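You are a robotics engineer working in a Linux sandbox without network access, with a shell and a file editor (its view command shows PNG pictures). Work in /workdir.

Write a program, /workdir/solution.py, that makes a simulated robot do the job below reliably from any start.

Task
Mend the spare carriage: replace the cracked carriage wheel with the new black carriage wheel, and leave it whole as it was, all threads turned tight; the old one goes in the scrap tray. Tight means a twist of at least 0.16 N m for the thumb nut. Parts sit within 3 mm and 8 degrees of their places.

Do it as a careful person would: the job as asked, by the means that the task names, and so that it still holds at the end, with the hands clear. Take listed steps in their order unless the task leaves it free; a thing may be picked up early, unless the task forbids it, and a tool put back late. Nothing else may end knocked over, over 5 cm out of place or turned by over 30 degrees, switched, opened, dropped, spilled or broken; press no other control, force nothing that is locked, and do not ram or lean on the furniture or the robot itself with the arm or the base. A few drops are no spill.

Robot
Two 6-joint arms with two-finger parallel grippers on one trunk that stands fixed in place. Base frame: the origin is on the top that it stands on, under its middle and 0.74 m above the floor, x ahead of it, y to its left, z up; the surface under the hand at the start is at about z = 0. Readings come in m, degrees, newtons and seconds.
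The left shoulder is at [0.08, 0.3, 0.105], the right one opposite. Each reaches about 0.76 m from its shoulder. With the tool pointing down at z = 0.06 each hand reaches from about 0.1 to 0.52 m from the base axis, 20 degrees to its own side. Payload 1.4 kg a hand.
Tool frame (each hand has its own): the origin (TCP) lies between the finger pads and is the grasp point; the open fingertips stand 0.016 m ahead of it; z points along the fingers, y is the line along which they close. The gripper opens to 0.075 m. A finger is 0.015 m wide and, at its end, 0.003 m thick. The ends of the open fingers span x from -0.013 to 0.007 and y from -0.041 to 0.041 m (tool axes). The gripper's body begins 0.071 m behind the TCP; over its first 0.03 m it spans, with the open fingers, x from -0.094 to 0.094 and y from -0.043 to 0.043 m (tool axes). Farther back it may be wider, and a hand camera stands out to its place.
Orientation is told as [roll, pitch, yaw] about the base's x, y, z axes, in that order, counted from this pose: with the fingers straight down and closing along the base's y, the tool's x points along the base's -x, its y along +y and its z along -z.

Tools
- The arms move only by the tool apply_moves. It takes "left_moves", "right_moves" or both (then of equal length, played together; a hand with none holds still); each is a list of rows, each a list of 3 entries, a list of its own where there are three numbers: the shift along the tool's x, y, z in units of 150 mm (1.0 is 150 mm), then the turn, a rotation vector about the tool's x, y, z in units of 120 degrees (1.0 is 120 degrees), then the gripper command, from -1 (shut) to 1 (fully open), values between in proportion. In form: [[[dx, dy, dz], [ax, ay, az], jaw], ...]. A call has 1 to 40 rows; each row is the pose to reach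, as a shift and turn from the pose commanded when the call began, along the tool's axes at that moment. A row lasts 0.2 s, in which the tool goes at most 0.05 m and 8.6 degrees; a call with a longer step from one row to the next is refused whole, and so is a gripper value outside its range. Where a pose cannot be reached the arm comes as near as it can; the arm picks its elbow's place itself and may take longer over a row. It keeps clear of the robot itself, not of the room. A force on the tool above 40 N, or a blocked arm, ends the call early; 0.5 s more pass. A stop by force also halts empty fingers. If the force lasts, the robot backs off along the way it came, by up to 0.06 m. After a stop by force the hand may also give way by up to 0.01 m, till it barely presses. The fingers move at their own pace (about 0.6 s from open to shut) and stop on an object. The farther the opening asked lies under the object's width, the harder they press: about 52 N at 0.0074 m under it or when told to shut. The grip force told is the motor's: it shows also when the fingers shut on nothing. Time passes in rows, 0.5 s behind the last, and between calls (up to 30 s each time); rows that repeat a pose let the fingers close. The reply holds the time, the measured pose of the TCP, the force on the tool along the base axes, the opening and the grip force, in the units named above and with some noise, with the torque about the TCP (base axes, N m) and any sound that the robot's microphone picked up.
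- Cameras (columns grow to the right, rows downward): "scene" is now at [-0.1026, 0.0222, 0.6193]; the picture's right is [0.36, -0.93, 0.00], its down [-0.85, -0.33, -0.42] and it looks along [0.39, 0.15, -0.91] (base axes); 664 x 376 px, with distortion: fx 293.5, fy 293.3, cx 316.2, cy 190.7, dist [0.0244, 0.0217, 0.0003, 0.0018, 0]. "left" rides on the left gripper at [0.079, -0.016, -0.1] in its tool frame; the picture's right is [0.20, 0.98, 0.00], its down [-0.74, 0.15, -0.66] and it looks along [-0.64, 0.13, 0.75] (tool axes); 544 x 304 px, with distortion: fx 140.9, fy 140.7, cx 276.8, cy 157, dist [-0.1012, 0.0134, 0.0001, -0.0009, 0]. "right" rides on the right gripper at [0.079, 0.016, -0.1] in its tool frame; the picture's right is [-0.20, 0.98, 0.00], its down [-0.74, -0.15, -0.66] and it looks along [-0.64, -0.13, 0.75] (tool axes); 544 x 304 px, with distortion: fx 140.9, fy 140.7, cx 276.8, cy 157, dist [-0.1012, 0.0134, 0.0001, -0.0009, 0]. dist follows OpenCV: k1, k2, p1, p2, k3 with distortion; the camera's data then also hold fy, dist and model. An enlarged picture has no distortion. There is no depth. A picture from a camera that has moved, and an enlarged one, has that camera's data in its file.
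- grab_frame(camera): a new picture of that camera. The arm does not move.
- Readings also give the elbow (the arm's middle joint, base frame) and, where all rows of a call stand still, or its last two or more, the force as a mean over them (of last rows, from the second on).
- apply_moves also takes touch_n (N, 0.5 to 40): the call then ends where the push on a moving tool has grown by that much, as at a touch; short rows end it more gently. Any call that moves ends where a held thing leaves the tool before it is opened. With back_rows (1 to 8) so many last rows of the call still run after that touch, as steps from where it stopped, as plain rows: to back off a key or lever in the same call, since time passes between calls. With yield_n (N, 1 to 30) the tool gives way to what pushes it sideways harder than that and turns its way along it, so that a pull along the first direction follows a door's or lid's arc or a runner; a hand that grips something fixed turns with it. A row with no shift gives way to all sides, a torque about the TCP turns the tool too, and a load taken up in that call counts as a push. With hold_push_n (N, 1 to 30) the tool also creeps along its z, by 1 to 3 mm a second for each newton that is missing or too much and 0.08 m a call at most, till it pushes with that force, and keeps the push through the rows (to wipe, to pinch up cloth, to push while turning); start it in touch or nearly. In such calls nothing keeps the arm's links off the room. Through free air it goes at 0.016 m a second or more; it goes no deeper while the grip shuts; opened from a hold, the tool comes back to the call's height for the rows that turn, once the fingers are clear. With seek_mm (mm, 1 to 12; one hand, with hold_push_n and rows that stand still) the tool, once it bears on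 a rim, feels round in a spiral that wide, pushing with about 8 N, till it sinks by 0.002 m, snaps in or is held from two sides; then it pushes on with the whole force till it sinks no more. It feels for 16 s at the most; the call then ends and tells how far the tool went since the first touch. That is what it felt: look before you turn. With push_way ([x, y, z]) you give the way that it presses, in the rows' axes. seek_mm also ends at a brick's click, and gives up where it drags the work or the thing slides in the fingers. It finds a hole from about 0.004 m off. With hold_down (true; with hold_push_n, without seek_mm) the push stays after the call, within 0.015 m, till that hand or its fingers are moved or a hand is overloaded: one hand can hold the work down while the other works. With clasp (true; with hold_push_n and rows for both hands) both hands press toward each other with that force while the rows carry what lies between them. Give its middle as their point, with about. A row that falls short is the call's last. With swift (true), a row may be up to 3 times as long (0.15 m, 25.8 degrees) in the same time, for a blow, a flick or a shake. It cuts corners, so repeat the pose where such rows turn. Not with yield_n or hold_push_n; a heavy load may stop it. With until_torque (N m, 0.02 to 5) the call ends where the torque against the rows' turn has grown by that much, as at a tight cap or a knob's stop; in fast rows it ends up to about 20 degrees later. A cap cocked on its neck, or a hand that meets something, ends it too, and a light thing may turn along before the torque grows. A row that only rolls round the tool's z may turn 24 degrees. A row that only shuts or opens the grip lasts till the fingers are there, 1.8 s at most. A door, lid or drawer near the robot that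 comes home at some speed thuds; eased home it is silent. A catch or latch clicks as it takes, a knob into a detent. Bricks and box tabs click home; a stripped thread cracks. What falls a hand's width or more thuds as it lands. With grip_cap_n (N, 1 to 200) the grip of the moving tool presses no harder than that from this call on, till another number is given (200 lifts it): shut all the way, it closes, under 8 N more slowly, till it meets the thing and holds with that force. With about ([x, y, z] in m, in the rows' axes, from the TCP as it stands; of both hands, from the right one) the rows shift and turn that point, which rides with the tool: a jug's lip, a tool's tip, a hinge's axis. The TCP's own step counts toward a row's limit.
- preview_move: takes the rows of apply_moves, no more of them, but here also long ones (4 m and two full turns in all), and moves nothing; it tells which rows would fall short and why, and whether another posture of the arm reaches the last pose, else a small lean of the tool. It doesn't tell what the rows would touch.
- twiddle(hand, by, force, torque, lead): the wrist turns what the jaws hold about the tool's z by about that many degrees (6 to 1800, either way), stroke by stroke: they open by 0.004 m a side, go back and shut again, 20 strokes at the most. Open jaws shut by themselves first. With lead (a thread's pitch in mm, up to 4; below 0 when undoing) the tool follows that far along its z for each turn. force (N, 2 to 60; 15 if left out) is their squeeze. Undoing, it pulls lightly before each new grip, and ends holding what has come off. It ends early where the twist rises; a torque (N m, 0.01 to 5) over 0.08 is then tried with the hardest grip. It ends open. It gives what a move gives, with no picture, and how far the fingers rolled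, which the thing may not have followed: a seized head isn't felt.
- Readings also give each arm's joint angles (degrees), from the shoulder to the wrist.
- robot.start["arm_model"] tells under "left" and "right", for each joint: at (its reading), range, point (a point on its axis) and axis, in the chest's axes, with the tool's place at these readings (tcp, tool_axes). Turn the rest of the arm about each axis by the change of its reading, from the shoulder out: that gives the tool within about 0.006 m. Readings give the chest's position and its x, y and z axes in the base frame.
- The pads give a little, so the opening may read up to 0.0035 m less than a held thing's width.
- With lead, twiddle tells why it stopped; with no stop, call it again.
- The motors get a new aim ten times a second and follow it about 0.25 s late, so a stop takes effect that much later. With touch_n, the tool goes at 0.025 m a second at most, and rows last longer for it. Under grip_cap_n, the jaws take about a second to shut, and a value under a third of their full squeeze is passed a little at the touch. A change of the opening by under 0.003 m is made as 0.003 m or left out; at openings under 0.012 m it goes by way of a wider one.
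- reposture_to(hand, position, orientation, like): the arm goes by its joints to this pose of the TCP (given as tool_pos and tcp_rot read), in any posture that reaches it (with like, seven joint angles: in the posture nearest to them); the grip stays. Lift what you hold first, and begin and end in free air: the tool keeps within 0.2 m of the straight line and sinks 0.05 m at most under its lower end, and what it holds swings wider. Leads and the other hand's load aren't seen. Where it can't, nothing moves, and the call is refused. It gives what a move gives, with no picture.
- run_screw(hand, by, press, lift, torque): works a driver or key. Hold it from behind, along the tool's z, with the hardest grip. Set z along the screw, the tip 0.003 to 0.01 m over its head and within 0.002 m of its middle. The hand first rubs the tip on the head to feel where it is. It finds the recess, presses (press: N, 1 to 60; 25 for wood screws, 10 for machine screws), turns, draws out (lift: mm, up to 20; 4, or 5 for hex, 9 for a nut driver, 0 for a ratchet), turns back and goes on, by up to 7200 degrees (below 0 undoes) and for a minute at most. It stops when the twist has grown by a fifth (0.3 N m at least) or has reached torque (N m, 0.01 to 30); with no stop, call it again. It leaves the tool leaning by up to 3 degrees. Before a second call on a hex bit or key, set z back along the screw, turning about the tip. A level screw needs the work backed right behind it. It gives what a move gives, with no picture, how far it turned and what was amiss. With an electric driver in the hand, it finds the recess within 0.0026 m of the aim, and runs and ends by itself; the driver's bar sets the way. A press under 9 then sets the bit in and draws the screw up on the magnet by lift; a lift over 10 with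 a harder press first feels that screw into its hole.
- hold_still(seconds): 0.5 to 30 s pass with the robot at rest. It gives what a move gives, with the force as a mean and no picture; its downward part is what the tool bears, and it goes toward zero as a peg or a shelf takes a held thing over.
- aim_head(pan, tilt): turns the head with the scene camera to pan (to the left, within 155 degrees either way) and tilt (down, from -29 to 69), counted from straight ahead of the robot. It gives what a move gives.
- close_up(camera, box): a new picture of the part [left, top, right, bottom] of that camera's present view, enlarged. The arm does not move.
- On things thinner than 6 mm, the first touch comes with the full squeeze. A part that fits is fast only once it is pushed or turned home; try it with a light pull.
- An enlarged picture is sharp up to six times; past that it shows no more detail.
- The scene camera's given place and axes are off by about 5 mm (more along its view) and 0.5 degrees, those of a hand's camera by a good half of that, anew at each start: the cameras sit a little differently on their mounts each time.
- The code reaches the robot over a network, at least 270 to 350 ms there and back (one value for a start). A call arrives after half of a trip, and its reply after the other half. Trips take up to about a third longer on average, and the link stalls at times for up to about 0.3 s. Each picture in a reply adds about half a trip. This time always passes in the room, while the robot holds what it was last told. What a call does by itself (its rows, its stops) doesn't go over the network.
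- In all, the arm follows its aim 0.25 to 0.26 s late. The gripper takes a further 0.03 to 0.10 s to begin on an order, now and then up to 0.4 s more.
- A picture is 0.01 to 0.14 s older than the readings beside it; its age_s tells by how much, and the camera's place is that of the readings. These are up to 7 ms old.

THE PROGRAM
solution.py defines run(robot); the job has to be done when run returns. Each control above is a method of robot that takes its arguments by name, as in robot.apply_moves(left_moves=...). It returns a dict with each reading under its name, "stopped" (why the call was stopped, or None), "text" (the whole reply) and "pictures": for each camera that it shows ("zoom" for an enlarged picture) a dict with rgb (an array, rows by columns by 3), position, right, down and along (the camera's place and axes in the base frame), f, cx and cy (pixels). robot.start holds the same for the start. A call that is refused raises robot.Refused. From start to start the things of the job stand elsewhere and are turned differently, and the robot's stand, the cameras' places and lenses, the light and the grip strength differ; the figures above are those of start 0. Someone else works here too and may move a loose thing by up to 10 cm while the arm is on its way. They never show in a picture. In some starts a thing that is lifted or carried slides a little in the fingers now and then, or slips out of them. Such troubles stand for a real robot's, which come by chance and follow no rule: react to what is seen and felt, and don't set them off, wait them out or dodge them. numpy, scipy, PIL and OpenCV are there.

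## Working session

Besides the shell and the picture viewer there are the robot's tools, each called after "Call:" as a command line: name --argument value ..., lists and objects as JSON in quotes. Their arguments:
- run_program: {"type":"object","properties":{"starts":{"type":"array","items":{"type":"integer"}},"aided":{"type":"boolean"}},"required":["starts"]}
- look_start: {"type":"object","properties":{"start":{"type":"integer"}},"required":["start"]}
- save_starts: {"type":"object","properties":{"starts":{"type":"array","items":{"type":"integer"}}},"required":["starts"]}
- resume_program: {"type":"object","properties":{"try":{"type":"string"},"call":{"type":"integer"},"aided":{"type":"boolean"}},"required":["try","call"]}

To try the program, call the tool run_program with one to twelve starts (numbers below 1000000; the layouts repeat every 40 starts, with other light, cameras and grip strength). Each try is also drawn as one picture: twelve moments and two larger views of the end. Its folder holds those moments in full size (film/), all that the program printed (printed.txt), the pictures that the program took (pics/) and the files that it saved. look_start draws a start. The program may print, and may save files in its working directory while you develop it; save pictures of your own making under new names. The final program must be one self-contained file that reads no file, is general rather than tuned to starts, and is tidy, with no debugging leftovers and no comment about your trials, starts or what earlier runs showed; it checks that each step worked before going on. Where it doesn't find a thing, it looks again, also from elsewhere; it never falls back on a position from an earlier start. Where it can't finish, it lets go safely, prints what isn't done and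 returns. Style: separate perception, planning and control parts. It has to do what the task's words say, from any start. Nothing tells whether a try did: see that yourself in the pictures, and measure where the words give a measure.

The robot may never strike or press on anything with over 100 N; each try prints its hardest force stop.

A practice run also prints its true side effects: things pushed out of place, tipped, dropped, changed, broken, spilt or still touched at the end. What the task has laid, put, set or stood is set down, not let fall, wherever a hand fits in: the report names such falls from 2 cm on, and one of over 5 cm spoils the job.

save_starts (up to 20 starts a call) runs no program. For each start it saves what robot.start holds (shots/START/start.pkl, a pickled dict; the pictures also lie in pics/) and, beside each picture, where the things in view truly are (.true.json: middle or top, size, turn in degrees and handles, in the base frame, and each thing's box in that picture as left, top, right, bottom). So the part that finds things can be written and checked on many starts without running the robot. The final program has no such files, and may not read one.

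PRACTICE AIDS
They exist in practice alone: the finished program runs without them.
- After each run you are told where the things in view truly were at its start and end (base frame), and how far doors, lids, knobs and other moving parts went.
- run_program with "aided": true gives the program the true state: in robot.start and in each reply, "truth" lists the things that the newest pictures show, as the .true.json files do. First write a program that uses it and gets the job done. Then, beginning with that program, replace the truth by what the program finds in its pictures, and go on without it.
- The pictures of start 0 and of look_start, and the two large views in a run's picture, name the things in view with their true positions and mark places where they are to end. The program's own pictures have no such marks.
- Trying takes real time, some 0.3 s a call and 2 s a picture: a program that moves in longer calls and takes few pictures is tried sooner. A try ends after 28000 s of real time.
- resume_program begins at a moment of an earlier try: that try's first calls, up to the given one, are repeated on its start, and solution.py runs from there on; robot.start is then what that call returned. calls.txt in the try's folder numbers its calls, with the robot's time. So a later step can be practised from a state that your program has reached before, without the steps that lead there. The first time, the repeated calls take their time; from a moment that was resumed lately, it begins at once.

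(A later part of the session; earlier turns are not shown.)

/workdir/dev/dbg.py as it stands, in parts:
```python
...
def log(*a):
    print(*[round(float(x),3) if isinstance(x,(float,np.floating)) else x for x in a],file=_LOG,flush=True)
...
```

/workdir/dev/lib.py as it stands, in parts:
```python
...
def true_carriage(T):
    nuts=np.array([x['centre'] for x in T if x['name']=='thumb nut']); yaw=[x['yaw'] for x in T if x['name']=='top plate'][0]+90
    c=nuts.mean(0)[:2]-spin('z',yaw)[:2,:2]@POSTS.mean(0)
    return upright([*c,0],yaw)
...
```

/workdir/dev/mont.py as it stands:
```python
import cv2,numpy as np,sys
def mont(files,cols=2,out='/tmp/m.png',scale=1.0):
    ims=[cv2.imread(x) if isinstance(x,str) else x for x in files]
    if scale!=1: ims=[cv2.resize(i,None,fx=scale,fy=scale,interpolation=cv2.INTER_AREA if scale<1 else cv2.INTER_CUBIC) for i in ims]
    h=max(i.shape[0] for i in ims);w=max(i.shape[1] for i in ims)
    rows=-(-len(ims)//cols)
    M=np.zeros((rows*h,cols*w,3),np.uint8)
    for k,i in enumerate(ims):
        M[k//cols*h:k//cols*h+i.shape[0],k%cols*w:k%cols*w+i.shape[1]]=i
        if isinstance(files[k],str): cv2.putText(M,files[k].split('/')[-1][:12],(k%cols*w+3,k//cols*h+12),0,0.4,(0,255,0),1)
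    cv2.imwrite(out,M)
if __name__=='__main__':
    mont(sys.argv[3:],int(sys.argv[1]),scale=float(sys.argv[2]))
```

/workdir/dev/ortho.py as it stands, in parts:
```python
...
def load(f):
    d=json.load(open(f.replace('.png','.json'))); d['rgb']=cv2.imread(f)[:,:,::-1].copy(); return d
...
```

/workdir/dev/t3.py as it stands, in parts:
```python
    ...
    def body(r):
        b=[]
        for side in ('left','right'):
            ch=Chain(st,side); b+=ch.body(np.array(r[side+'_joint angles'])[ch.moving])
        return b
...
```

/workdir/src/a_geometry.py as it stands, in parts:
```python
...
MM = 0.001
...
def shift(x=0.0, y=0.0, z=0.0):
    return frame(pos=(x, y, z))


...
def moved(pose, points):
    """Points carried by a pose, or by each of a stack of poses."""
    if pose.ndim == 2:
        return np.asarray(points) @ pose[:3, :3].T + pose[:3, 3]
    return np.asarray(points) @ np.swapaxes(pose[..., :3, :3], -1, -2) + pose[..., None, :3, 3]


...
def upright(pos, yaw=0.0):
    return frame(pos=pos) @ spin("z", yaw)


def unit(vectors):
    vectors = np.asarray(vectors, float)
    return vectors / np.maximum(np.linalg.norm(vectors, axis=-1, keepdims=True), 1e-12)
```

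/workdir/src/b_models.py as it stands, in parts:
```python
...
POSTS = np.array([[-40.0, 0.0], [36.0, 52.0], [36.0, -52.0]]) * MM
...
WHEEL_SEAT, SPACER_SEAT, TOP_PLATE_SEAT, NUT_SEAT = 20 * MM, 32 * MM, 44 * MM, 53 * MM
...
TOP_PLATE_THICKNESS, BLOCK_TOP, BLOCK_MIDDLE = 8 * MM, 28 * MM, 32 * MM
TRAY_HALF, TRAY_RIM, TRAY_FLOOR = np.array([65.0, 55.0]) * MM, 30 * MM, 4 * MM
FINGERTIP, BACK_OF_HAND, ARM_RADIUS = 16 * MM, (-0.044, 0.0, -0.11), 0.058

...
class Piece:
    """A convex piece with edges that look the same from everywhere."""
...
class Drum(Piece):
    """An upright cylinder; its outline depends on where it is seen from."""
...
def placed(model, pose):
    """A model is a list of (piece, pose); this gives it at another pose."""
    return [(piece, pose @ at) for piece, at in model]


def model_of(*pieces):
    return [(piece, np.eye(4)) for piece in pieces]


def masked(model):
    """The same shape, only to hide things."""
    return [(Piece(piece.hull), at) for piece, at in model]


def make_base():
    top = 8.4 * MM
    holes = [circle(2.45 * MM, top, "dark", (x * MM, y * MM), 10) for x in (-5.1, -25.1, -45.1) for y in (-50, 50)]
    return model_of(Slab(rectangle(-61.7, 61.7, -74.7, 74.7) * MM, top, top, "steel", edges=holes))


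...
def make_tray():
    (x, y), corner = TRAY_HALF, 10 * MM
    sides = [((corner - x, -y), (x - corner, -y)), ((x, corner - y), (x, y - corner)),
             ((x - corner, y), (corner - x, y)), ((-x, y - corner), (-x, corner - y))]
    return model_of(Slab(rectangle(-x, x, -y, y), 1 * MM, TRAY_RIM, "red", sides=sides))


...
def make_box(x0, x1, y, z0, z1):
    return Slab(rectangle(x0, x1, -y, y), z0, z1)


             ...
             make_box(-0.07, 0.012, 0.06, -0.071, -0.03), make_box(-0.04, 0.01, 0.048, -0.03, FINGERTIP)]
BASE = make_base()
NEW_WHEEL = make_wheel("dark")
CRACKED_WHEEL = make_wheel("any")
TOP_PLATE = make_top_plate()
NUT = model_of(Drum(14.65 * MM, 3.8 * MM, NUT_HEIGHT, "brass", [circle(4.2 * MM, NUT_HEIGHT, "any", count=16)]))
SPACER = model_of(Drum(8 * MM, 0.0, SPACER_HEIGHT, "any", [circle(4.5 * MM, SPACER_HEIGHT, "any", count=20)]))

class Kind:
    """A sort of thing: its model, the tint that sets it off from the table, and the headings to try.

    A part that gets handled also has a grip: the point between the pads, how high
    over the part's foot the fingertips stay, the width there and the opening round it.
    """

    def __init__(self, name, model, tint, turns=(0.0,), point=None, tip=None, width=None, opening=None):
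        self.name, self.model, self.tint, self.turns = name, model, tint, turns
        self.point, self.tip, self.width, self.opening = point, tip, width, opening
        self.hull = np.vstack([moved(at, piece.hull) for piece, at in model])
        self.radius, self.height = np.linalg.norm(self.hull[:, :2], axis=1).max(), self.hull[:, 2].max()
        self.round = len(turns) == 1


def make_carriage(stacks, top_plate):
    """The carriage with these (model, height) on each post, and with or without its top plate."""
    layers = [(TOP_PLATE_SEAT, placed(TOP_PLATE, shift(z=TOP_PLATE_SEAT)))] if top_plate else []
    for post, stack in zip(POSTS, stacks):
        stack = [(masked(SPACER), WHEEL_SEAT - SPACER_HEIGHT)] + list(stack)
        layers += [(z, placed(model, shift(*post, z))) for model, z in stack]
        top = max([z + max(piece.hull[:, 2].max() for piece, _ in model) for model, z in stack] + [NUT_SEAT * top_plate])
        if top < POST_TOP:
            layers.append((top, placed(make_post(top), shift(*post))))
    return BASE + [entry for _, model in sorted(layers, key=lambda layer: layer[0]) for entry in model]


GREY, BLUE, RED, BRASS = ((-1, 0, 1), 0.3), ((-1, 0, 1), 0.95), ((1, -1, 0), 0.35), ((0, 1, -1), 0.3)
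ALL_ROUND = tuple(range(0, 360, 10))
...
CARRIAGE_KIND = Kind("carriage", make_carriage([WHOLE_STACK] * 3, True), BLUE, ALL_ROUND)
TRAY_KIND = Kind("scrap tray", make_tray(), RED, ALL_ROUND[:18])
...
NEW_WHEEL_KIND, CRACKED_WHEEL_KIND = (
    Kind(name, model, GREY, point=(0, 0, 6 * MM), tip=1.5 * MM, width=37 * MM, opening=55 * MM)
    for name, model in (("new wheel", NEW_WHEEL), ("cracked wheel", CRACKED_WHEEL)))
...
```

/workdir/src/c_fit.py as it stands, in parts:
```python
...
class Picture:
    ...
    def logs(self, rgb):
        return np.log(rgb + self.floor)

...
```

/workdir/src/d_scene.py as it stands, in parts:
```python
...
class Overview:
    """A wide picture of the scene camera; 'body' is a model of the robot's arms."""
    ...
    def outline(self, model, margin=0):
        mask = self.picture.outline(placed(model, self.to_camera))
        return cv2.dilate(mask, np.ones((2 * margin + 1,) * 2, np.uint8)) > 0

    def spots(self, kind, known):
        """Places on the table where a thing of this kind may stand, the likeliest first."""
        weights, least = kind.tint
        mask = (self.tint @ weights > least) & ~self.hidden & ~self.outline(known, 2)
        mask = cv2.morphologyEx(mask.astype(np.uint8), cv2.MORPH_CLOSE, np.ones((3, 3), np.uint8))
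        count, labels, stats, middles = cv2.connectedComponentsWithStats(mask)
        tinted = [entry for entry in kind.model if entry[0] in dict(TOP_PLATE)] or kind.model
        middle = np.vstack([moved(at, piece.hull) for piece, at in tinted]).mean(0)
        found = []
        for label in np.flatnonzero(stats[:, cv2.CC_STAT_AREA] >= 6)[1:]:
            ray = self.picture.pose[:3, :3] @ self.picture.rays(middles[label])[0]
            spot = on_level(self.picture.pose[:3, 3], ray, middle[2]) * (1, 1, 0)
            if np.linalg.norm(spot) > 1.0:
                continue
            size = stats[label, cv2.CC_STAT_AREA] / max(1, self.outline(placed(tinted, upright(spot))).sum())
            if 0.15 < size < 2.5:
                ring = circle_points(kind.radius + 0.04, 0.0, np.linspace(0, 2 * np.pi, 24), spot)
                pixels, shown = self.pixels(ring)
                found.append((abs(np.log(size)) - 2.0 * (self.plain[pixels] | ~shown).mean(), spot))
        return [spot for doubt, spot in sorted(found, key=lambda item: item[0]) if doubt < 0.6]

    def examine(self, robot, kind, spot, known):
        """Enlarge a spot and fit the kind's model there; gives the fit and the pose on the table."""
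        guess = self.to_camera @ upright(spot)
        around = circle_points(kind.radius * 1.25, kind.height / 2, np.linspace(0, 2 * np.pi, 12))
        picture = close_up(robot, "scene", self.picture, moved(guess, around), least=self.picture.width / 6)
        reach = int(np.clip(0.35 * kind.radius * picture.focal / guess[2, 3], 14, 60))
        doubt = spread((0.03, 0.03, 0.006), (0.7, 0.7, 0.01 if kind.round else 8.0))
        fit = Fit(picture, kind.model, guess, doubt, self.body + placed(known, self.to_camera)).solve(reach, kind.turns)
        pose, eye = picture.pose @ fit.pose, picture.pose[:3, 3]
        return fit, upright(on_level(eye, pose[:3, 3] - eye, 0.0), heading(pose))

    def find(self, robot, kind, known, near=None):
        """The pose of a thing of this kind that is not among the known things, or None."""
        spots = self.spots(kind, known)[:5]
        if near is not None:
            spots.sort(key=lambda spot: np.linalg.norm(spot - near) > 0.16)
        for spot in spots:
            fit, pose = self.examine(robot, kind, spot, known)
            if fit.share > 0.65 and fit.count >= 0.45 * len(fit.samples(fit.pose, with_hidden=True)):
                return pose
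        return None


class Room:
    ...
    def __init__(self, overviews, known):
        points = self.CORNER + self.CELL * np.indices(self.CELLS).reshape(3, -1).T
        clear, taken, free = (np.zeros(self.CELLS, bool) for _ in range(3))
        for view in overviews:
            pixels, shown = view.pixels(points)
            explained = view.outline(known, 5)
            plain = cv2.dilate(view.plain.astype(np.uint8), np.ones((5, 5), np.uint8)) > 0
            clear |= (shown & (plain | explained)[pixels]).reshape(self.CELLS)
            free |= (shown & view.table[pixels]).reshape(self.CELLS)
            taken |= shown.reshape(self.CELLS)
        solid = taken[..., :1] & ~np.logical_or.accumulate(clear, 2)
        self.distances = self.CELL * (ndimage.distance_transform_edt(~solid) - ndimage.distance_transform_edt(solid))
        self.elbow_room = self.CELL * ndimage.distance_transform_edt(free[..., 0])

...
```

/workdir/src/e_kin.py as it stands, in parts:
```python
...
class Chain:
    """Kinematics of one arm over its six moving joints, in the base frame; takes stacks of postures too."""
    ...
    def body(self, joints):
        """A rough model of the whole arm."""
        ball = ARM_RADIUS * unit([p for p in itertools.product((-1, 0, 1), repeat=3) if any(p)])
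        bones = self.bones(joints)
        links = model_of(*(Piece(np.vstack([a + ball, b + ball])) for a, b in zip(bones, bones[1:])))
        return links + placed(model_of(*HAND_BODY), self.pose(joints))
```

View /tmp/m.png

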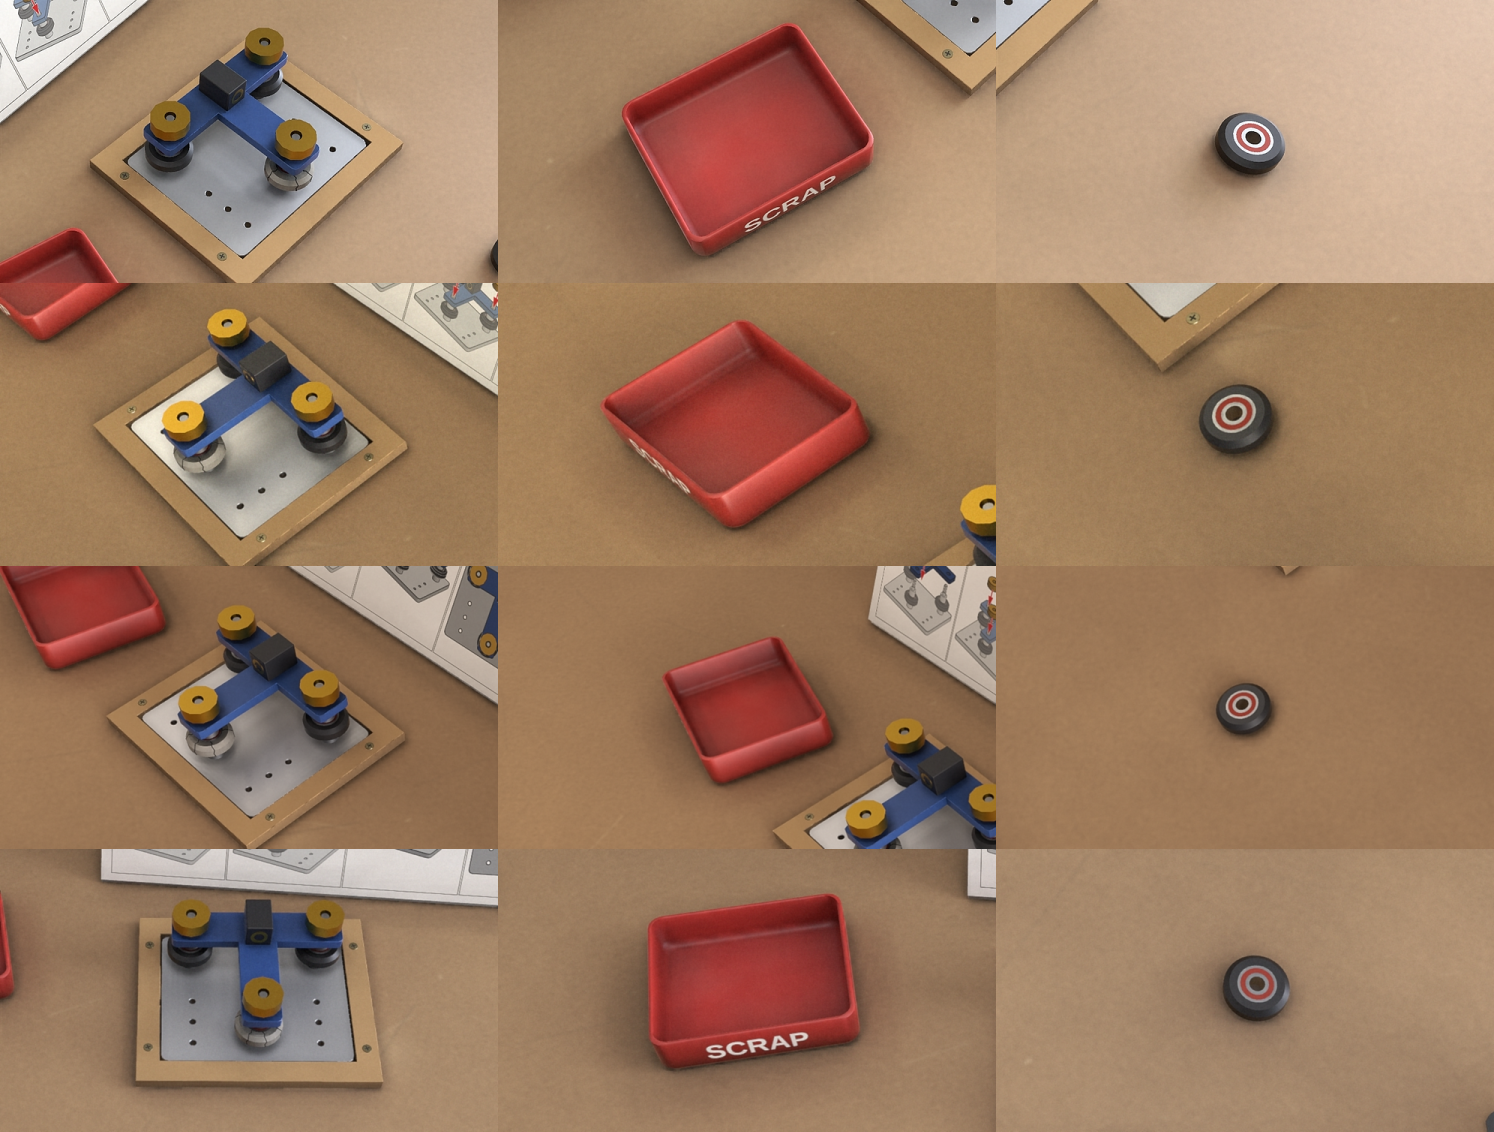

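```bash
cd /workdir/dev && python3 - <<'EOF'
s=open('t3.py').read()
s=s.replace("np.array(r[side+'_joint angles'])[ch.moving])","np.array(r[side+'_joint angles'])[ch.moving] if r is st else np.array(open(f'../runs/011_start{s}/log.txt').read().split('\\n')[side=='right'].split('[')[1][:-1].split(),float))")
open('t3.py','w').write(s)
EOF
python3 t3.py 2 4 6 7 10
```

```text
t 0.17987298965454102
2 carriage true [0.375, -0.078, 0.032] -45.0 spots [ 0.38 -0.07]
     1.0 398 [-1.48 -0.92] 44.92119365866862 1.5
2 scrap tray true [0.214, 0.078, 0.015] -58.0 spots [0.21 0.08]
     0.94 94 [-0.69 -0.1 ] 121.41496872733798 0.53
2 new wheel true [0.281, -0.272, 0.006] -120.0 spots [ 0.28 -0.27  0.03 -0.38 -0.08 -0.28]
     0.95 87 [-2.57 -1.12] 0.0813892539182939 0.08
room 0.650397539138794
t 0.14960002899169922
4 carriage true [0.382, 0.226, 0.032] -135.0 spots NoneTraceback (most recent call last):
  File "/workdir/dev/t3.py", line 19, in <module>
    t=time.time(); fit,pose=views[1].examine(R(),kind,sp[0],known); print('    ',round(fit.share,2),fit.count,(pose[:2,3]-tr['centre'][:2])*1e3,heading(pose),round(time.time()-t,2))
                                                      ~~^^^
IndexError: list index out of range
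```

```bash
cd /workdir/dev && cat > t4.py <<'EOF'
from lib import *
# tints of the things in all start pictures
rows=[]
for s in range(40):
    st=pickle.load(open(f'../shots/{s}/start.pkl','rb')); T=json.load(open(f'../shots/{s}/pics/000_scene.true.json'))['things']
    b=[]
    for side in ('left','right'):
        ch=Chain(st,side); b+=ch.body(np.array(st[side+'_joint angles'])[ch.moving])
    v=Overview(st['pictures']['scene'],b); C=true_carriage(T)
    m=v.outline(placed(TOP_PLATE,C@shift(z=TOP_PLATE_SEAT))); bl=(v.tint@(-1,0,1))[m]
    m=v.outline(placed(NUT,C@shift(*POSTS[0],NUT_SEAT))); br=(v.tint@(0,1,-1))[m]
    m=v.outline(placed(BASE,C)); stl=(v.tint@(-1,0,1))[m]
    lg=v.picture.logs(v.picture.rgb)[v.table].mean(0)
    known=[]; out=[]
    for kind,name in ((CARRIAGE_KIND,'carriage plate'),(TRAY_KIND,'scrap tray'),(NEW_WHEEL_KIND,'black carriage wheel')):
        tr=[t for t in T if t['name']==name and 'centre' in t and (name[0]!='b' or t['centre'][2]<.01)]
        sp=v.spots(kind,known)
        if tr: 
            d=[np.linalg.norm(p[:2]-tr[0]['centre'][:2]) for p in sp]; out.append((int(np.argmin(d)),len(d),int(min(d)*1e3)) if d else 'none')
            known+=placed(kind.model,upright([*tr[0]['centre'][:2],0],tr[0]['yaw']+90*(kind is CARRIAGE_KIND)))
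        else: out.append('-')
    print(s,'warm',round(lg[0]-lg[2],2),'blue',np.percentile(bl,[30,50,70,90]),'steel',np.percentile(stl,[50]),'brass',np.percentile(br,[50,80]),out)
EOF
python3 t4.py
```

```text
0 warm 0.48 blue [0.06 0.52 0.9  1.11] steel [0.41] brass [0.36 0.58] [(0, 1, 18), (0, 1, 4), (1, 3, 495)]
1 warm 0.37 blue [0.08 0.51 0.87 1.11] steel [0.42] brass [0.21 0.42] [(0, 1, 15), (0, 1, 3), (1, 3, 331)]
2 warm 0.41 blue [0.22 0.61 0.86 1.08] steel [0.49] brass [0.23 0.42] [(0, 1, 10), '-', (1, 10, 1)]
3 warm 0.43 blue [0.19 0.51 0.78 1.  ] steel [0.38] brass [0.17 0.38] ['none', (0, 1, 5), (1, 2, 628)]
4 warm 0.52 blue [0.06 0.48 0.76 1.  ] steel [0.45] brass [0.17 0.43] ['none', 'none', (1, 5, 6)]
5 warm 0.53 blue [0.26 0.54 0.84 1.11] steel [0.44] brass [0.17 0.42] ['-', (0, 1, 28), (0, 6, 425)]
6 warm 0.48 blue [0.45 0.64 0.88 1.13] steel [0.52] brass [0.15 0.36] [(0, 1, 19), '-', (1, 6, 417)]
7 warm 0.54 blue [0.05 0.42 0.72 0.95] steel [0.45] brass [0.14 0.31] ['none', 'none', (0, 3, 285)]
8 warm 0.48 blue [0.32 0.62 0.84 1.05] steel [0.44] brass [0.14 0.36] ['-', 'none', (0, 6, 375)]
9 warm 0.48 blue [0.45 0.68 0.88 1.11] steel [0.5] brass [0.22 0.36] [(0, 1, 10), 'none', (3, 5, 15)]
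10 warm 0.39 blue [0.37 0.58 0.84 1.06] steel [0.42] brass [0.16 0.41] [(0, 1, 24), (0, 1, 9), (1, 4, 332)]
11 warm 0.45 blue [0.39 0.59 0.86 1.11] steel [0.44] brass [0.11 0.45] [(0, 1, 10), (0, 1, 3), (0, 2, 479)]
12 warm 0.52 blue [0.18 0.58 0.85 1.13] steel [0.44] brass [0.25 0.48] [(0, 1, 7), 'none', (0, 1, 252)]
13 warm 0.55 blue [0.36 0.52 0.8  1.08] steel [0.44] brass [0.09 0.48] [(0, 1, 2), 'none', (2, 6, 9)]
14 warm 0.43 blue [0.44 0.62 0.84 1.11] steel [0.47] brass [0.01 0.39] [(0, 1, 6), '-', (2, 7, 3)]
15 warm 0.45 blue [0.16 0.57 0.89 1.1 ] steel [0.43] brass [0.26 0.5 ] [(0, 1, 18), (0, 1, 1), (0, 2, 236)]
16 warm 0.54 blue [0.05 0.49 0.87 1.13] steel [0.47] brass [0.15 0.44] ['-', (0, 1, 8), (1, 4, 451)]
17 warm 0.41 blue [0.03 0.49 0.81 1.08] steel [0.48] brass [-0.01  0.42] [(0, 1, 10), 'none', (0, 1, 290)]
18 warm 0.46 blue [0.24 0.5  0.82 1.08] steel [0.44] brass [-0.09  0.33] [(0, 1, 23), (0, 1, 18), (1, 6, 346)]
19 warm 0.49 blue [-0.    0.32  0.68  1.01] steel [0.41] brass [0.05 0.29] ['none', 'none', (2, 3, 348)]
20 warm 0.47 blue [0.34 0.58 0.75 0.98] steel [0.47] brass [0.11 0.35] ['none', 'none', (1, 2, 443)]
21 warm 0.49 blue [0.4  0.55 0.83 1.11] steel [0.43] brass [0.08 0.45] [(0, 1, 31), (0, 1, 15), (0, 1, 807)]
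22 warm 0.49 blue [0.22 0.57 0.85 1.06] steel [0.43] brass [0.3  0.49] [(0, 1, 19), (0, 1, 4), (1, 2, 494)]
23 warm 0.49 blue [0.02 0.42 0.74 1.09] steel [0.45] brass [0.04 0.3 ] [(0, 1, 15), (0, 1, 31), (1, 4, 5)]
24 warm 0.51 blue [0.03 0.5  0.83 1.12] steel [0.49] brass [-0.09  0.4 ] [(0, 1, 9), 'none', (3, 4, 10)]
25 warm 0.58 blue [0.04 0.45 0.72 1.04] steel [0.43] brass [-0.09  0.37] [(0, 1, 1), (0, 1, 9), (1, 2, 359)]
26 warm 0.52 blue [0.23 0.57 0.78 1.02] steel [0.48] brass [-0.12  0.27] [(0, 1, 0), 'none', (0, 3, 322)]
27 warm 0.48 blue [0.29 0.58 0.83 1.06] steel [0.46] brass [0.18 0.41] [(0, 1, 10), 'none', (1, 7, 155)]
28 warm 0.5 blue [0.01 0.46 0.76 1.09] steel [0.44] brass [0.07 0.35] [(0, 1, 11), 'none', (2, 3, 9)]
29 warm 0.62 blue [0.1  0.49 0.74 1.03] steel [0.42] brass [0.03 0.38] [(0, 1, 3), 'none', (4, 5, 9)]
30 warm 0.54 blue [0.11 0.49 0.82 1.08] steel [0.47] brass [0.16 0.42] [(0, 1, 11), 'none', (0, 6, 382)]
31 warm 0.49 blue [0.41 0.59 0.8  1.05] steel [0.43] brass [0.02 0.36] [(0, 1, 8), (0, 1, 45), (1, 2, 553)]
32 warm 0.48 blue [0.17 0.51 0.72 0.98] steel [0.44] brass [0.1  0.36] ['none', 'none', (1, 2, 210)]
33 warm 0.37 blue [0.41 0.56 0.8  1.03] steel [0.44] brass [0.02 0.32] ['none', (0, 1, 13), (1, 4, 495)]
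34 warm 0.56 blue [0.13 0.49 0.75 1.02] steel [0.44] brass [0.16 0.44] ['-', (0, 1, 14), (0, 3, 422)]
35 warm 0.53 blue [0.38 0.55 0.82 1.1 ] steel [0.43] brass [0.07 0.4 ] [(0, 1, 24), (0, 1, 10), (1, 3, 284)]
36 warm 0.5 blue [0.34 0.6  0.79 1.07] steel [0.43] brass [0.13 0.37] [(0, 1, 14), 'none', (1, 2, 603)]
37 warm 0.53 blue [-0.07  0.15  0.67  1.1 ] steel [0.45] brass [-0.22  0.18] [(0, 1, 18), '-', (0, 4, 439)]
38 warm 0.46 blue [0.18 0.5  0.69 0.94] steel [0.43] brass [0.06 0.29] ['none', 'none', (0, 1, 303)]
39 warm 0.49 blue [0.08 0.55 0.83 1.12] steel [0.48] brass [-0.15  0.3 ] [(0, 1, 1), 'none', (0, 2, 464)]
```

```bash
cd /workdir && python3 - <<'EOF'
p='/workdir/src/d_scene.py'; s=open(p).read()
i=s.index('    def spots('); j=s.index('    def examine')
s=s[:i]+'''    def spots(self, kind, known, most=5):
        """Places on the table where a thing of this kind may stand, the likeliest first."""
        weights, step, size, height = kind.look
        cell, corner, cells = 3 * MM, np.array([-0.05, -0.75, height]), (290, 500)
        points = corner + cell * np.c_[np.indices(cells).reshape(2, -1).T, np.zeros(np.prod(cells))]
        pixels, shown = self.pixels(points)
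        shown = (shown & ~self.outline(known, 1)[pixels]).reshape(cells)
        strength = np.clip((self.tint @ weights - step[0]) / (step[1] - step[0]), 0, 1)[pixels].reshape(cells) * shown
        other = (~self.plain[pixels].reshape(cells) & shown).astype(float)
        near, far = (cv2.GaussianBlur(strength, (0, 0), share * size / cell) for share in (0.5, 1.3))
        crowded = cv2.GaussianBlur(other, (0, 0), (2.0 * size + 0.015) / cell)
        score = (near - far) * (1.1 - crowded)
        peaks = np.flatnonzero((score == ndimage.maximum_filter(score, int(2 * size / cell) + 3)) & (score > 0.025))
        return list(points[peaks[np.argsort(-score.ravel()[peaks])][:most]] * (1, 1, 0))

'''+s[j:]
s=s.replace("spots = self.spots(kind, known)[:5]","spots = self.spots(kind, known)")
open(p,'w').write(s)
p='/workdir/src/b_models.py'; s=open(p).read()
i=s.index('class Kind:')
s=s[:i]+'''class Kind:
    """A sort of thing: its model, the headings to try, and its look from afar.

    The look is the colour that sets it off from the table (weights, and from where to where
    that counts) and the size and height of that patch. A part that gets handled also has the
    point between the pads, how high over its foot the fingertips stay, and its width there.
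    """

    def __init__(self, name, model, look, turns=(0.0,), point=None, tip=None, width=None):
        self.name, self.model, self.look, self.turns = name, model, look, turns
        self.point, self.tip, self.width = point, tip, width
        self.hull = np.vstack([moved(at, piece.hull) for piece, at in model])
        self.radius, self.height = np.linalg.norm(self.hull[:, :2], axis=1).max(), self.hull[:, 2].max()
        self.round = len(turns) == 1


'''+s[s.index('def make_carriage'):s.index('GREY, BLUE')]+'''BLUE, RED, BRASS = ((-1, 0, 1), (0.6, 0.9)), ((1, -1, 0), (0.2, 0.4)), ((0.2, 0.8, -1), (0.12, 0.35))
BLACK, GREY = ((-1, 0, 0), (0.2, 0.6)), ((-1, 0, 1), (0.1, 0.35))
ALL_ROUND = tuple(range(0, 360, 10))
WHOLE_STACK = [(masked(NEW_WHEEL), WHEEL_SEAT), (masked(SPACER), SPACER_SEAT), (NUT, NUT_SEAT)]

CARRIAGE_KIND = Kind("carriage", make_carriage([WHOLE_STACK] * 3, True), (*BLUE, 0.05, 0.05), ALL_ROUND)
TRAY_KIND = Kind("scrap tray", make_tray(), (*RED, 0.06, 0.015), ALL_ROUND[:18])
TOP_PLATE_KIND = Kind("top plate", TOP_PLATE, (*BLUE, 0.05, 0.008), ALL_ROUND, (BLOCK_MIDDLE, 0, 18 * MM), 11 * MM, 20 * MM)
NUT_KIND = Kind("thumb nut", NUT, (*BRASS, 0.016, 0.01), point=(0, 0, 9 * MM), tip=3 * MM, width=30 * MM)
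SPACER_KIND = Kind("spacer", SPACER, (*GREY, 0.011, 0.007), point=(0, 0, 7 * MM), tip=2.5 * MM, width=16 * MM)
NEW_WHEEL_KIND, CRACKED_WHEEL_KIND = (
    Kind(name, model, (*colour, 0.02, 0.007), point=(0, 0, 6 * MM), tip=1.5 * MM, width=37 * MM)
    for name, model, colour in (("new wheel", NEW_WHEEL, BLACK), ("cracked wheel", CRACKED_WHEEL, GREY)))
'''
open(p,'w').write(s)
EOF
cd dev; python3 t4.py | sed 's/warm.*brass//' ; python3 t3.py 2 4 6 7 10
```

```text
0  [0.36 0.58] [(0, 3, 16), (0, 1, 11), (0, 5, 8)]
1  [0.21 0.42] [(0, 2, 15), (0, 1, 8), (0, 5, 5)]
2  [0.23 0.42] [(0, 4, 11), '-', (3, 5, 17)]
3  [0.17 0.38] [(0, 3, 19), (0, 1, 13), (0, 5, 7)]
4  [0.17 0.43] [(0, 2, 3), (0, 1, 85), (1, 5, 10)]
5  [0.17 0.42] ['-', (0, 1, 25), (2, 5, 7)]
6  [0.15 0.36] [(0, 3, 17), '-', (1, 5, 7)]
7  [0.14 0.31] [(0, 2, 6), 'none', (2, 5, 12)]
8  [0.14 0.36] ['-', 'none', (3, 5, 9)]
9  [0.22 0.36] [(0, 2, 8), (0, 1, 71), (2, 5, 261)]
10  [0.16 0.41] [(0, 1, 24), (0, 1, 13), (0, 5, 7)]
11  [0.11 0.45] [(0, 2, 11), (0, 1, 15), (1, 5, 3)]
12  [0.25 0.48] [(0, 2, 3), 'none', (0, 5, 7)]
13  [0.09 0.48] [(0, 2, 6), 'none', (3, 5, 3)]
14  [0.01 0.39] [(0, 2, 10), '-', (2, 5, 4)]
15  [0.26 0.5 ] [(0, 2, 18), (0, 1, 5), (0, 5, 8)]
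16  [0.15 0.44] ['-', (0, 1, 9), (3, 5, 227)]
17  [-0.01  0.42] [(0, 2, 9), 'none', (3, 5, 288)]
18  [-0.09  0.33] [(0, 2, 19), (0, 1, 22), (2, 5, 17)]
19  [0.05 0.29] [(0, 1, 8), 'none', (0, 5, 12)]
20  [0.11 0.35] [(0, 2, 2), 'none', (1, 5, 3)]
21  [0.08 0.45] [(0, 1, 31), (0, 1, 25), (0, 5, 10)]
22  [0.3  0.49] [(0, 1, 19), (0, 1, 12), (3, 5, 275)]
23  [0.04 0.3 ] [(0, 2, 12), (0, 1, 32), (2, 5, 164)]
24  [-0.09  0.4 ] [(0, 2, 5), 'none', (1, 5, 100)]
25  [-0.09  0.37] [(0, 2, 3), (0, 1, 17), (0, 5, 12)]
26  [-0.12  0.27] [(0, 2, 2), 'none', (0, 5, 9)]
27  [0.18 0.41] [(0, 2, 7), 'none', (0, 5, 172)]
28  [0.07 0.35] [(0, 2, 7), (0, 1, 60), (4, 5, 128)]
29  [0.03 0.38] [(0, 2, 5), 'none', (2, 5, 9)]
30  [0.16 0.42] [(0, 2, 8), 'none', (2, 5, 3)]
31  [0.02 0.36] [(0, 2, 11), (0, 1, 48), (0, 5, 9)]
32  [0.1  0.36] [(0, 2, 4), 'none', (3, 5, 104)]
33  [0.02 0.32] [(0, 2, 27), (0, 1, 19), (4, 5, 3)]
34  [0.16 0.44] ['-', (0, 1, 15), (4, 5, 11)]
35  [0.07 0.4 ] [(0, 2, 24), (0, 1, 9), (0, 5, 5)]
36  [0.13 0.37] [(0, 2, 11), (0, 1, 61), (1, 5, 6)]
37  [-0.22  0.18] [(0, 2, 12), '-', (3, 5, 376)]
38  [0.06 0.29] [(0, 1, 4), 'none', (0, 5, 2)]
39  [-0.15  0.3 ] [(0, 2, 5), (0, 1, 62), (1, 5, 13)]
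t 0.16375255584716797
2 carriage true [0.375, -0.078, 0.032] -45.0 spots [ 0.38 -0.07 -0.05 -0.01  0.68 -0.05]
     1.0 397 [-1.48 -0.92] 44.91944585616591 1.44
2 scrap tray true [0.214, 0.078, 0.015] -58.0 spots [0.22 0.08]
     0.95 95 [-0.69 -0.1 ] 121.41250036573686 0.53
2 new wheel true [0.281, -0.272, 0.006] -120.0 spots [ 0.08  0.62  0.27 -0.26  0.1  -0.69  0.07  0.22]
     0.0 0 [-205.63  896.4 ] 0.08140636331257288 0.02
room 0.7041232585906982
t 0.1540055274963379
4 carriage true [0.382, 0.226, 0.032] -135.0 spots [ 0.38  0.23  0.38 -0.1 ]
     0.98 379 [0.94 5.99] -44.54172649701083 1.47
4 scrap tray true [0.566, 0.431, 0.015] -131.0 spots [0.58 0.45]
     0.81 81 [0.12 6.94] 49.27042115401273 0.56
4 new wheel true [0.227, 0.172, 0.006] -138.0 spots [ 0.05  0.25  0.27 -0.46  0.05 -0.26  0.05 -0.21]
     0.0 0 [-178.06   80.11] 0.04599596774332276 0.02
room 0.6878917217254639
t 0.14253711700439453
6 carriage true [0.375, -0.078, 0.032] -45.0 spots [ 0.39 -0.07 -0.05  0.    0.71 -0.07]
     0.99 394 [6.27 3.64] 44.88936081262516 1.33
6 scrap tray true [0.181, 0.068, 0.015] -12.0 spots [0.19 0.08]
     0.74 74 [9.36 3.24] -11.76068339542295 0.51
6 new wheel true [0.443, 0.036, 0.006] -170.0 spots [0.44 0.04 0.1  0.68 0.05 0.25 0.05 0.22]
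     0.93 86 [7.13 2.85] 0.005309835780884104 0.07
room 0.6733295917510986
t 0.15294528007507324
7 carriage true [0.488, 0.191, 0.032] -135.0 spots [ 0.48  0.19  0.58 -0.02]
     0.98 378 [-4.41 -0.26] -44.97751764501236 1.4
7 scrap tray true [0.638, 0.363, 0.015] -150.0 spots [0.63 0.36]
     0.99 99 [-4.64 -0.92] 29.91411435510105 0.64
7 new wheel true [0.247, 0.195, 0.006] 36.0 spots [ 0.04  0.25  0.07 -0.22  0.04 -0.25  0.24  0.19]
     0.0 0 [-204.14   57.28] 0.07459340405826548 0.02
room 0.633350133895874
t 0.16140508651733398
10 carriage true [0.36, -0.07, 0.032] -90.0 spots [ 0.38 -0.08  0.52 -0.33]
     0.98 406 [ 1.56 -5.37] -0.38856254068278706 1.33
10 scrap tray true [0.403, 0.198, 0.015] -79.0 spots [0.42 0.2 ]
     1.0 100 [ 5.12 -2.76] 101.44396924214959 0.5
10 new wheel true [0.161, -0.082, 0.006] -37.0 spots [ 0.01  0.64  0.15 -0.08  0.07 -0.22  0.04 -0.26]
     0.0 0 [-150.77  720.78] -0.05810013137926968 0.02
room 0.6198177337646484
```

View /tmp/m.png

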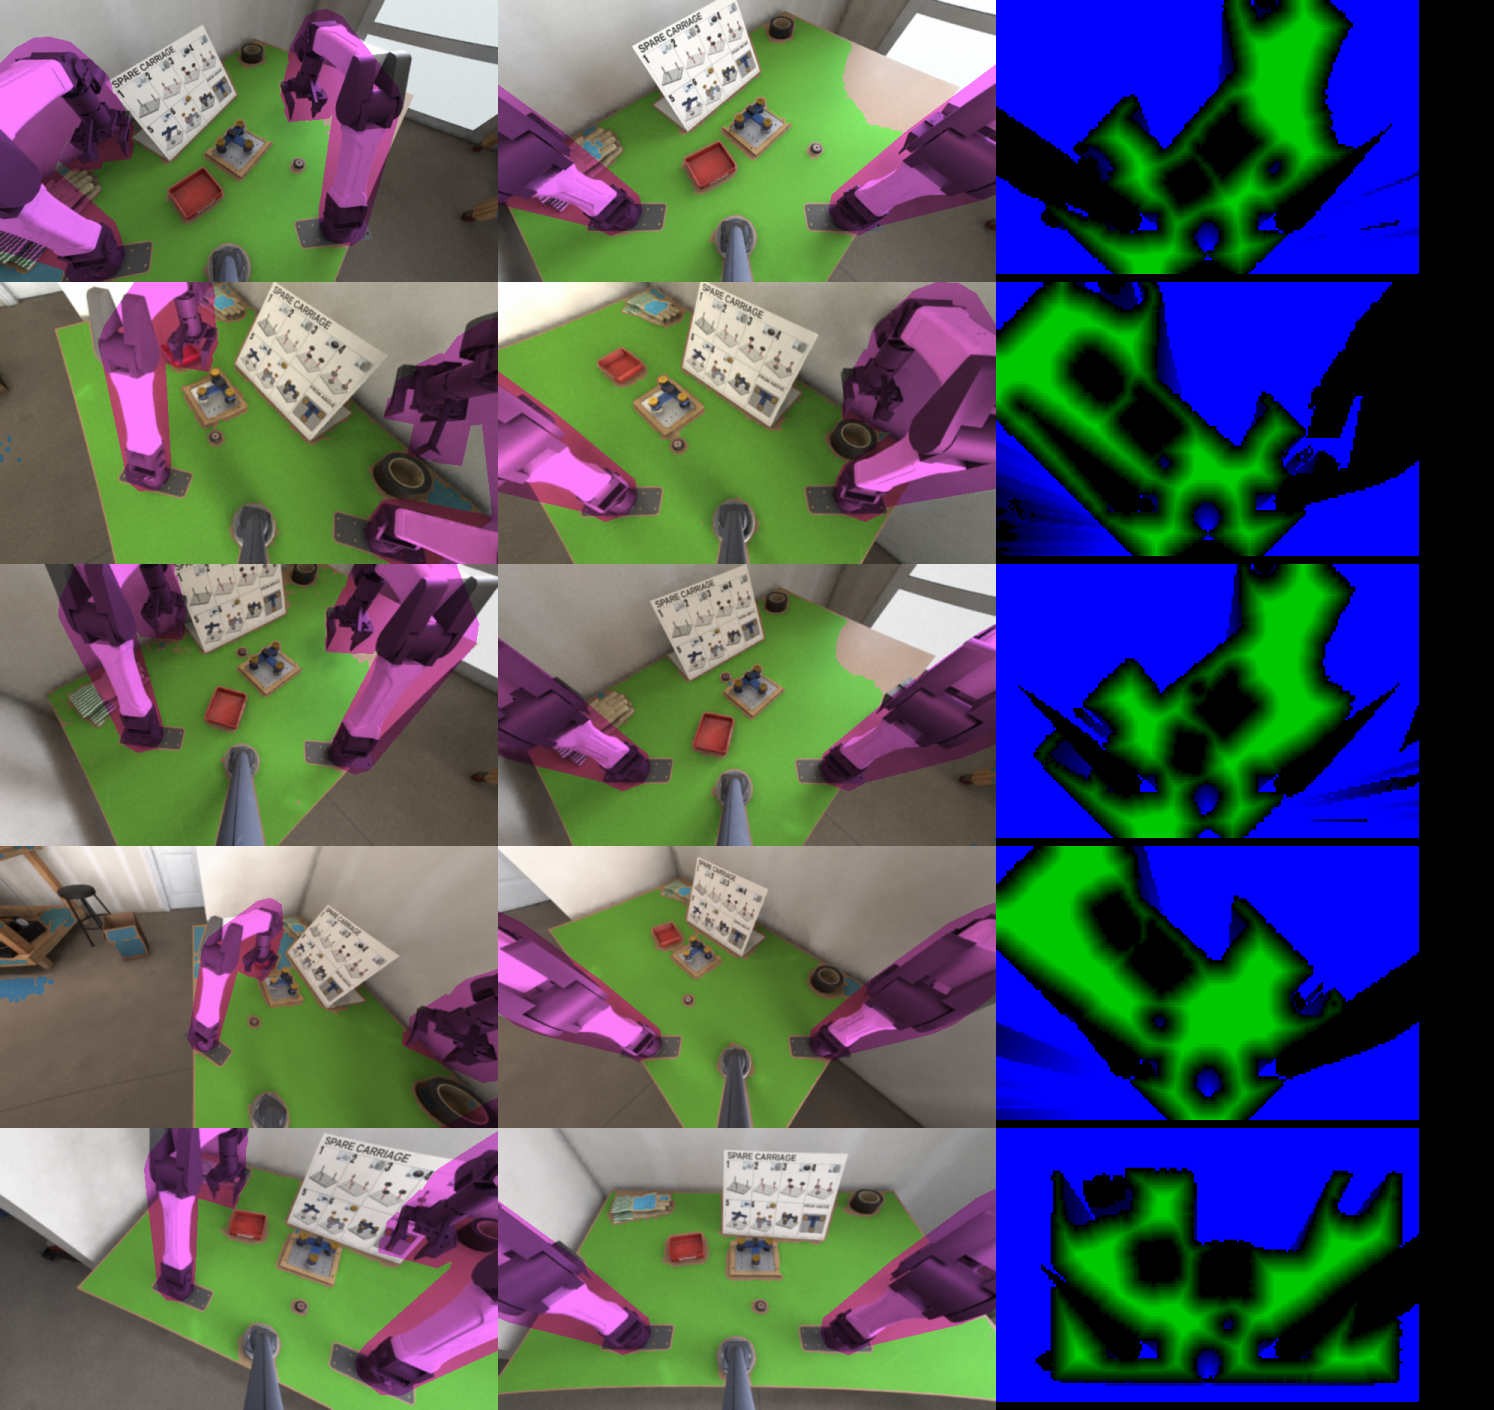

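```bash
cd /workdir && python3 - <<'EOF'
p='/workdir/src/d_scene.py'; s=open(p).read()
i=s.index('        shown = (shown & ~self.outline(known, 1)'); j=s.index('        peaks = ')
s=s[:i]+'''        shown, unknown = shown.reshape(cells), ~self.outline(known + TRUNK, 1)[pixels].reshape(cells)
        strength = np.clip((self.tint @ weights - step[0]) / (step[1] - step[0]), 0, 1)[pixels].reshape(cells)

        def around(values, width):
            blur = [cv2.GaussianBlur((layer * shown).astype(np.float32), (0, 0), width / cell) for layer in (values, 1.0)]
            return blur[0] / np.maximum(blur[1], 0.5)

        crowded = around(unknown & ~self.plain[pixels].reshape(cells), 1.5 * size + 0.02)
        score = (around(strength * unknown, 0.5 * size) - around(strength * unknown, 1.3 * size)) * (1.15 - crowded) ** 2
'''+s[j:]
s=s.replace("explained = view.outline(known, 5)","explained = view.outline(known + TRUNK, 5)")
open(p,'w').write(s)
p='/workdir/src/b_models.py'; s=open(p).read()
s=s.replace('''BASE = make_base()
''','''TRUNK = model_of(Drum(0.055, 0.0, 0.05), Drum(0.03, 0.05, 0.45)) + [
    (make_box(-0.045, 0.045, 0.105, 0.0, 0.015), shift(0.06, y)) for y in (-0.3, 0.3)]
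BASE = make_base()
''')
s=s.replace('FINGERTIP, BACK_OF_HAND, ARM_RADIUS = 16 * MM, (-0.044, 0.0, -0.11), 0.058','''FINGERTIP, BACK_OF_HAND = 16 * MM, (-0.044, 0.0, -0.11)
JOINT_RADII = np.array([0.055, 0.055, 0.08, 0.055, 0.055, 0.05, 0.05])''')
open(p,'w').write(s)
p='/workdir/src/e_kin.py'; s=open(p).read()
s=s.replace('''        ball = ARM_RADIUS * unit([p for p in itertools.product((-1, 0, 1), repeat=3) if any(p)])
        bones = self.bones(joints)
        links = model_of(*(Piece(np.vstack([a + ball, b + ball])) for a, b in zip(bones, bones[1:])))
''','''        ball = unit([p for p in itertools.product((-1, 0, 1), repeat=3) if any(p)])
        balls = [point + radius * ball for point, radius in zip(self.bones(joints), JOINT_RADII)]
        links = model_of(*(Piece(np.vstack(ends)) for ends in zip(balls, balls[1:])))
''')
open(p,'w').write(s)
EOF
cd dev; python3 t4.py | sed 's/warm.*brass.*\] \[/[/' | paste - - ; python3 t3.py 2 4 6 7 10 8 14 21| grep -A1 wheel | grep -v '^--'
```

```text
0 [(0, 1, 13), (0, 1, 4), (0, 5, 6)]	1 [(0, 1, 12), (0, 1, 14), (0, 5, 5)]
2 [(0, 2, 11), '-', (2, 5, 17)]	3 [(0, 1, 16), (0, 1, 8), (0, 5, 8)]
4 [(0, 2, 3), (0, 1, 82), (1, 5, 10)]	5 ['-', (0, 1, 29), (2, 5, 343)]
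6 [(0, 2, 15), '-', (1, 5, 7)]	7 [(0, 1, 10), 'none', (0, 5, 12)]
8 ['-', 'none', (3, 5, 9)]	9 [(0, 1, 11), (0, 1, 65), (1, 5, 7)]
10 [(0, 1, 17), (0, 1, 9), (0, 5, 213)]	11 [(0, 1, 11), (0, 1, 16), (2, 5, 3)]
12 [(0, 2, 1), 'none', (3, 5, 9)]	13 [(0, 1, 6), 'none', (0, 5, 3)]
14 [(0, 2, 4), '-', (1, 5, 4)]	15 [(0, 1, 15), (0, 1, 12), (0, 5, 5)]
16 ['-', (0, 1, 14), (0, 5, 246)]	17 [(0, 1, 2), 'none', (3, 5, 463)]
18 [(0, 1, 19), (0, 1, 30), (1, 5, 17)]	19 [(0, 1, 8), 'none', (0, 5, 12)]
20 [(0, 1, 2), 'none', (1, 5, 6)]	21 [(0, 1, 28), (0, 1, 12), (0, 5, 12)]
22 [(0, 1, 13), (0, 1, 8), (3, 5, 198)]	23 [(0, 1, 13), (0, 1, 42), (1, 5, 19)]
24 [(0, 2, 3), 'none', (1, 5, 3)]	25 [(0, 1, 3), (0, 1, 41), (0, 5, 14)]
26 [(0, 1, 11), 'none', (0, 5, 9)]	27 [(0, 1, 13), 'none', (2, 5, 16)]
28 [(0, 1, 11), (0, 1, 51), (3, 5, 18)]	29 [(0, 1, 5), 'none', (0, 5, 9)]
30 [(0, 2, 11), 'none', (0, 5, 3)]	31 [(0, 1, 12), (0, 1, 33), (0, 5, 3)]
32 [(0, 1, 5), 'none', (3, 5, 13)]	33 [(0, 1, 21), (0, 1, 15), (0, 5, 6)]
34 ['-', (0, 1, 27), (1, 5, 11)]	35 [(0, 1, 24), (0, 1, 29), (0, 5, 2)]
36 [(0, 1, 9), (0, 1, 56), (0, 5, 7)]	37 [(0, 1, 12), '-', (1, 5, 24)]
38 [(0, 1, 2), 'none', (0, 5, 5)]	39 [(0, 1, 3), (0, 1, 59), (0, 5, 291)]
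2 new wheel true [0.281, -0.272, 0.006] -120.0 spots [ 0.27 -0.26  0.05  0.61 -0.05  0.05  0.05 -0.68]
     0.95 87 [-2.57 -1.12] 0.08139040675143161 0.06
4 new wheel true [0.227, 0.172, 0.006] -138.0 spots [ 0.22  0.17 -0.05 -0.34  0.12 -0.28  0.31 -0.14]
     0.17 16 [-3.5   0.95] 0.04598818430337146 0.07
6 new wheel true [0.443, 0.036, 0.006] -170.0 spots [ 0.44  0.04  0.13  0.1  -0.05  0.05 -0.05  0.49]
     0.93 86 [7.13 2.85] 0.005309835780884104 0.07
7 new wheel true [0.247, 0.195, 0.006] 36.0 spots [ 0.24  0.19 -0.05 -0.28  0.13 -0.27 -0.05  0.28]
     1.0 92 [-2.54 -0.38] 0.07459118648738314 0.06
10 new wheel true [0.161, -0.082, 0.006] -37.0 spots [-0.    0.65  0.06  0.64  0.15 -0.1   0.39  0.28]
     0.0 0 [-162.76  726.8 ] -0.05810013137926968 0.02Traceback (most recent call last):
  File "/workdir/dev/t3.py", line 15, in <module>
    z,tr=d['zooms'][name]
         ~~~~~~~~~~^^^^^^
KeyError: 'carriage plate'
```

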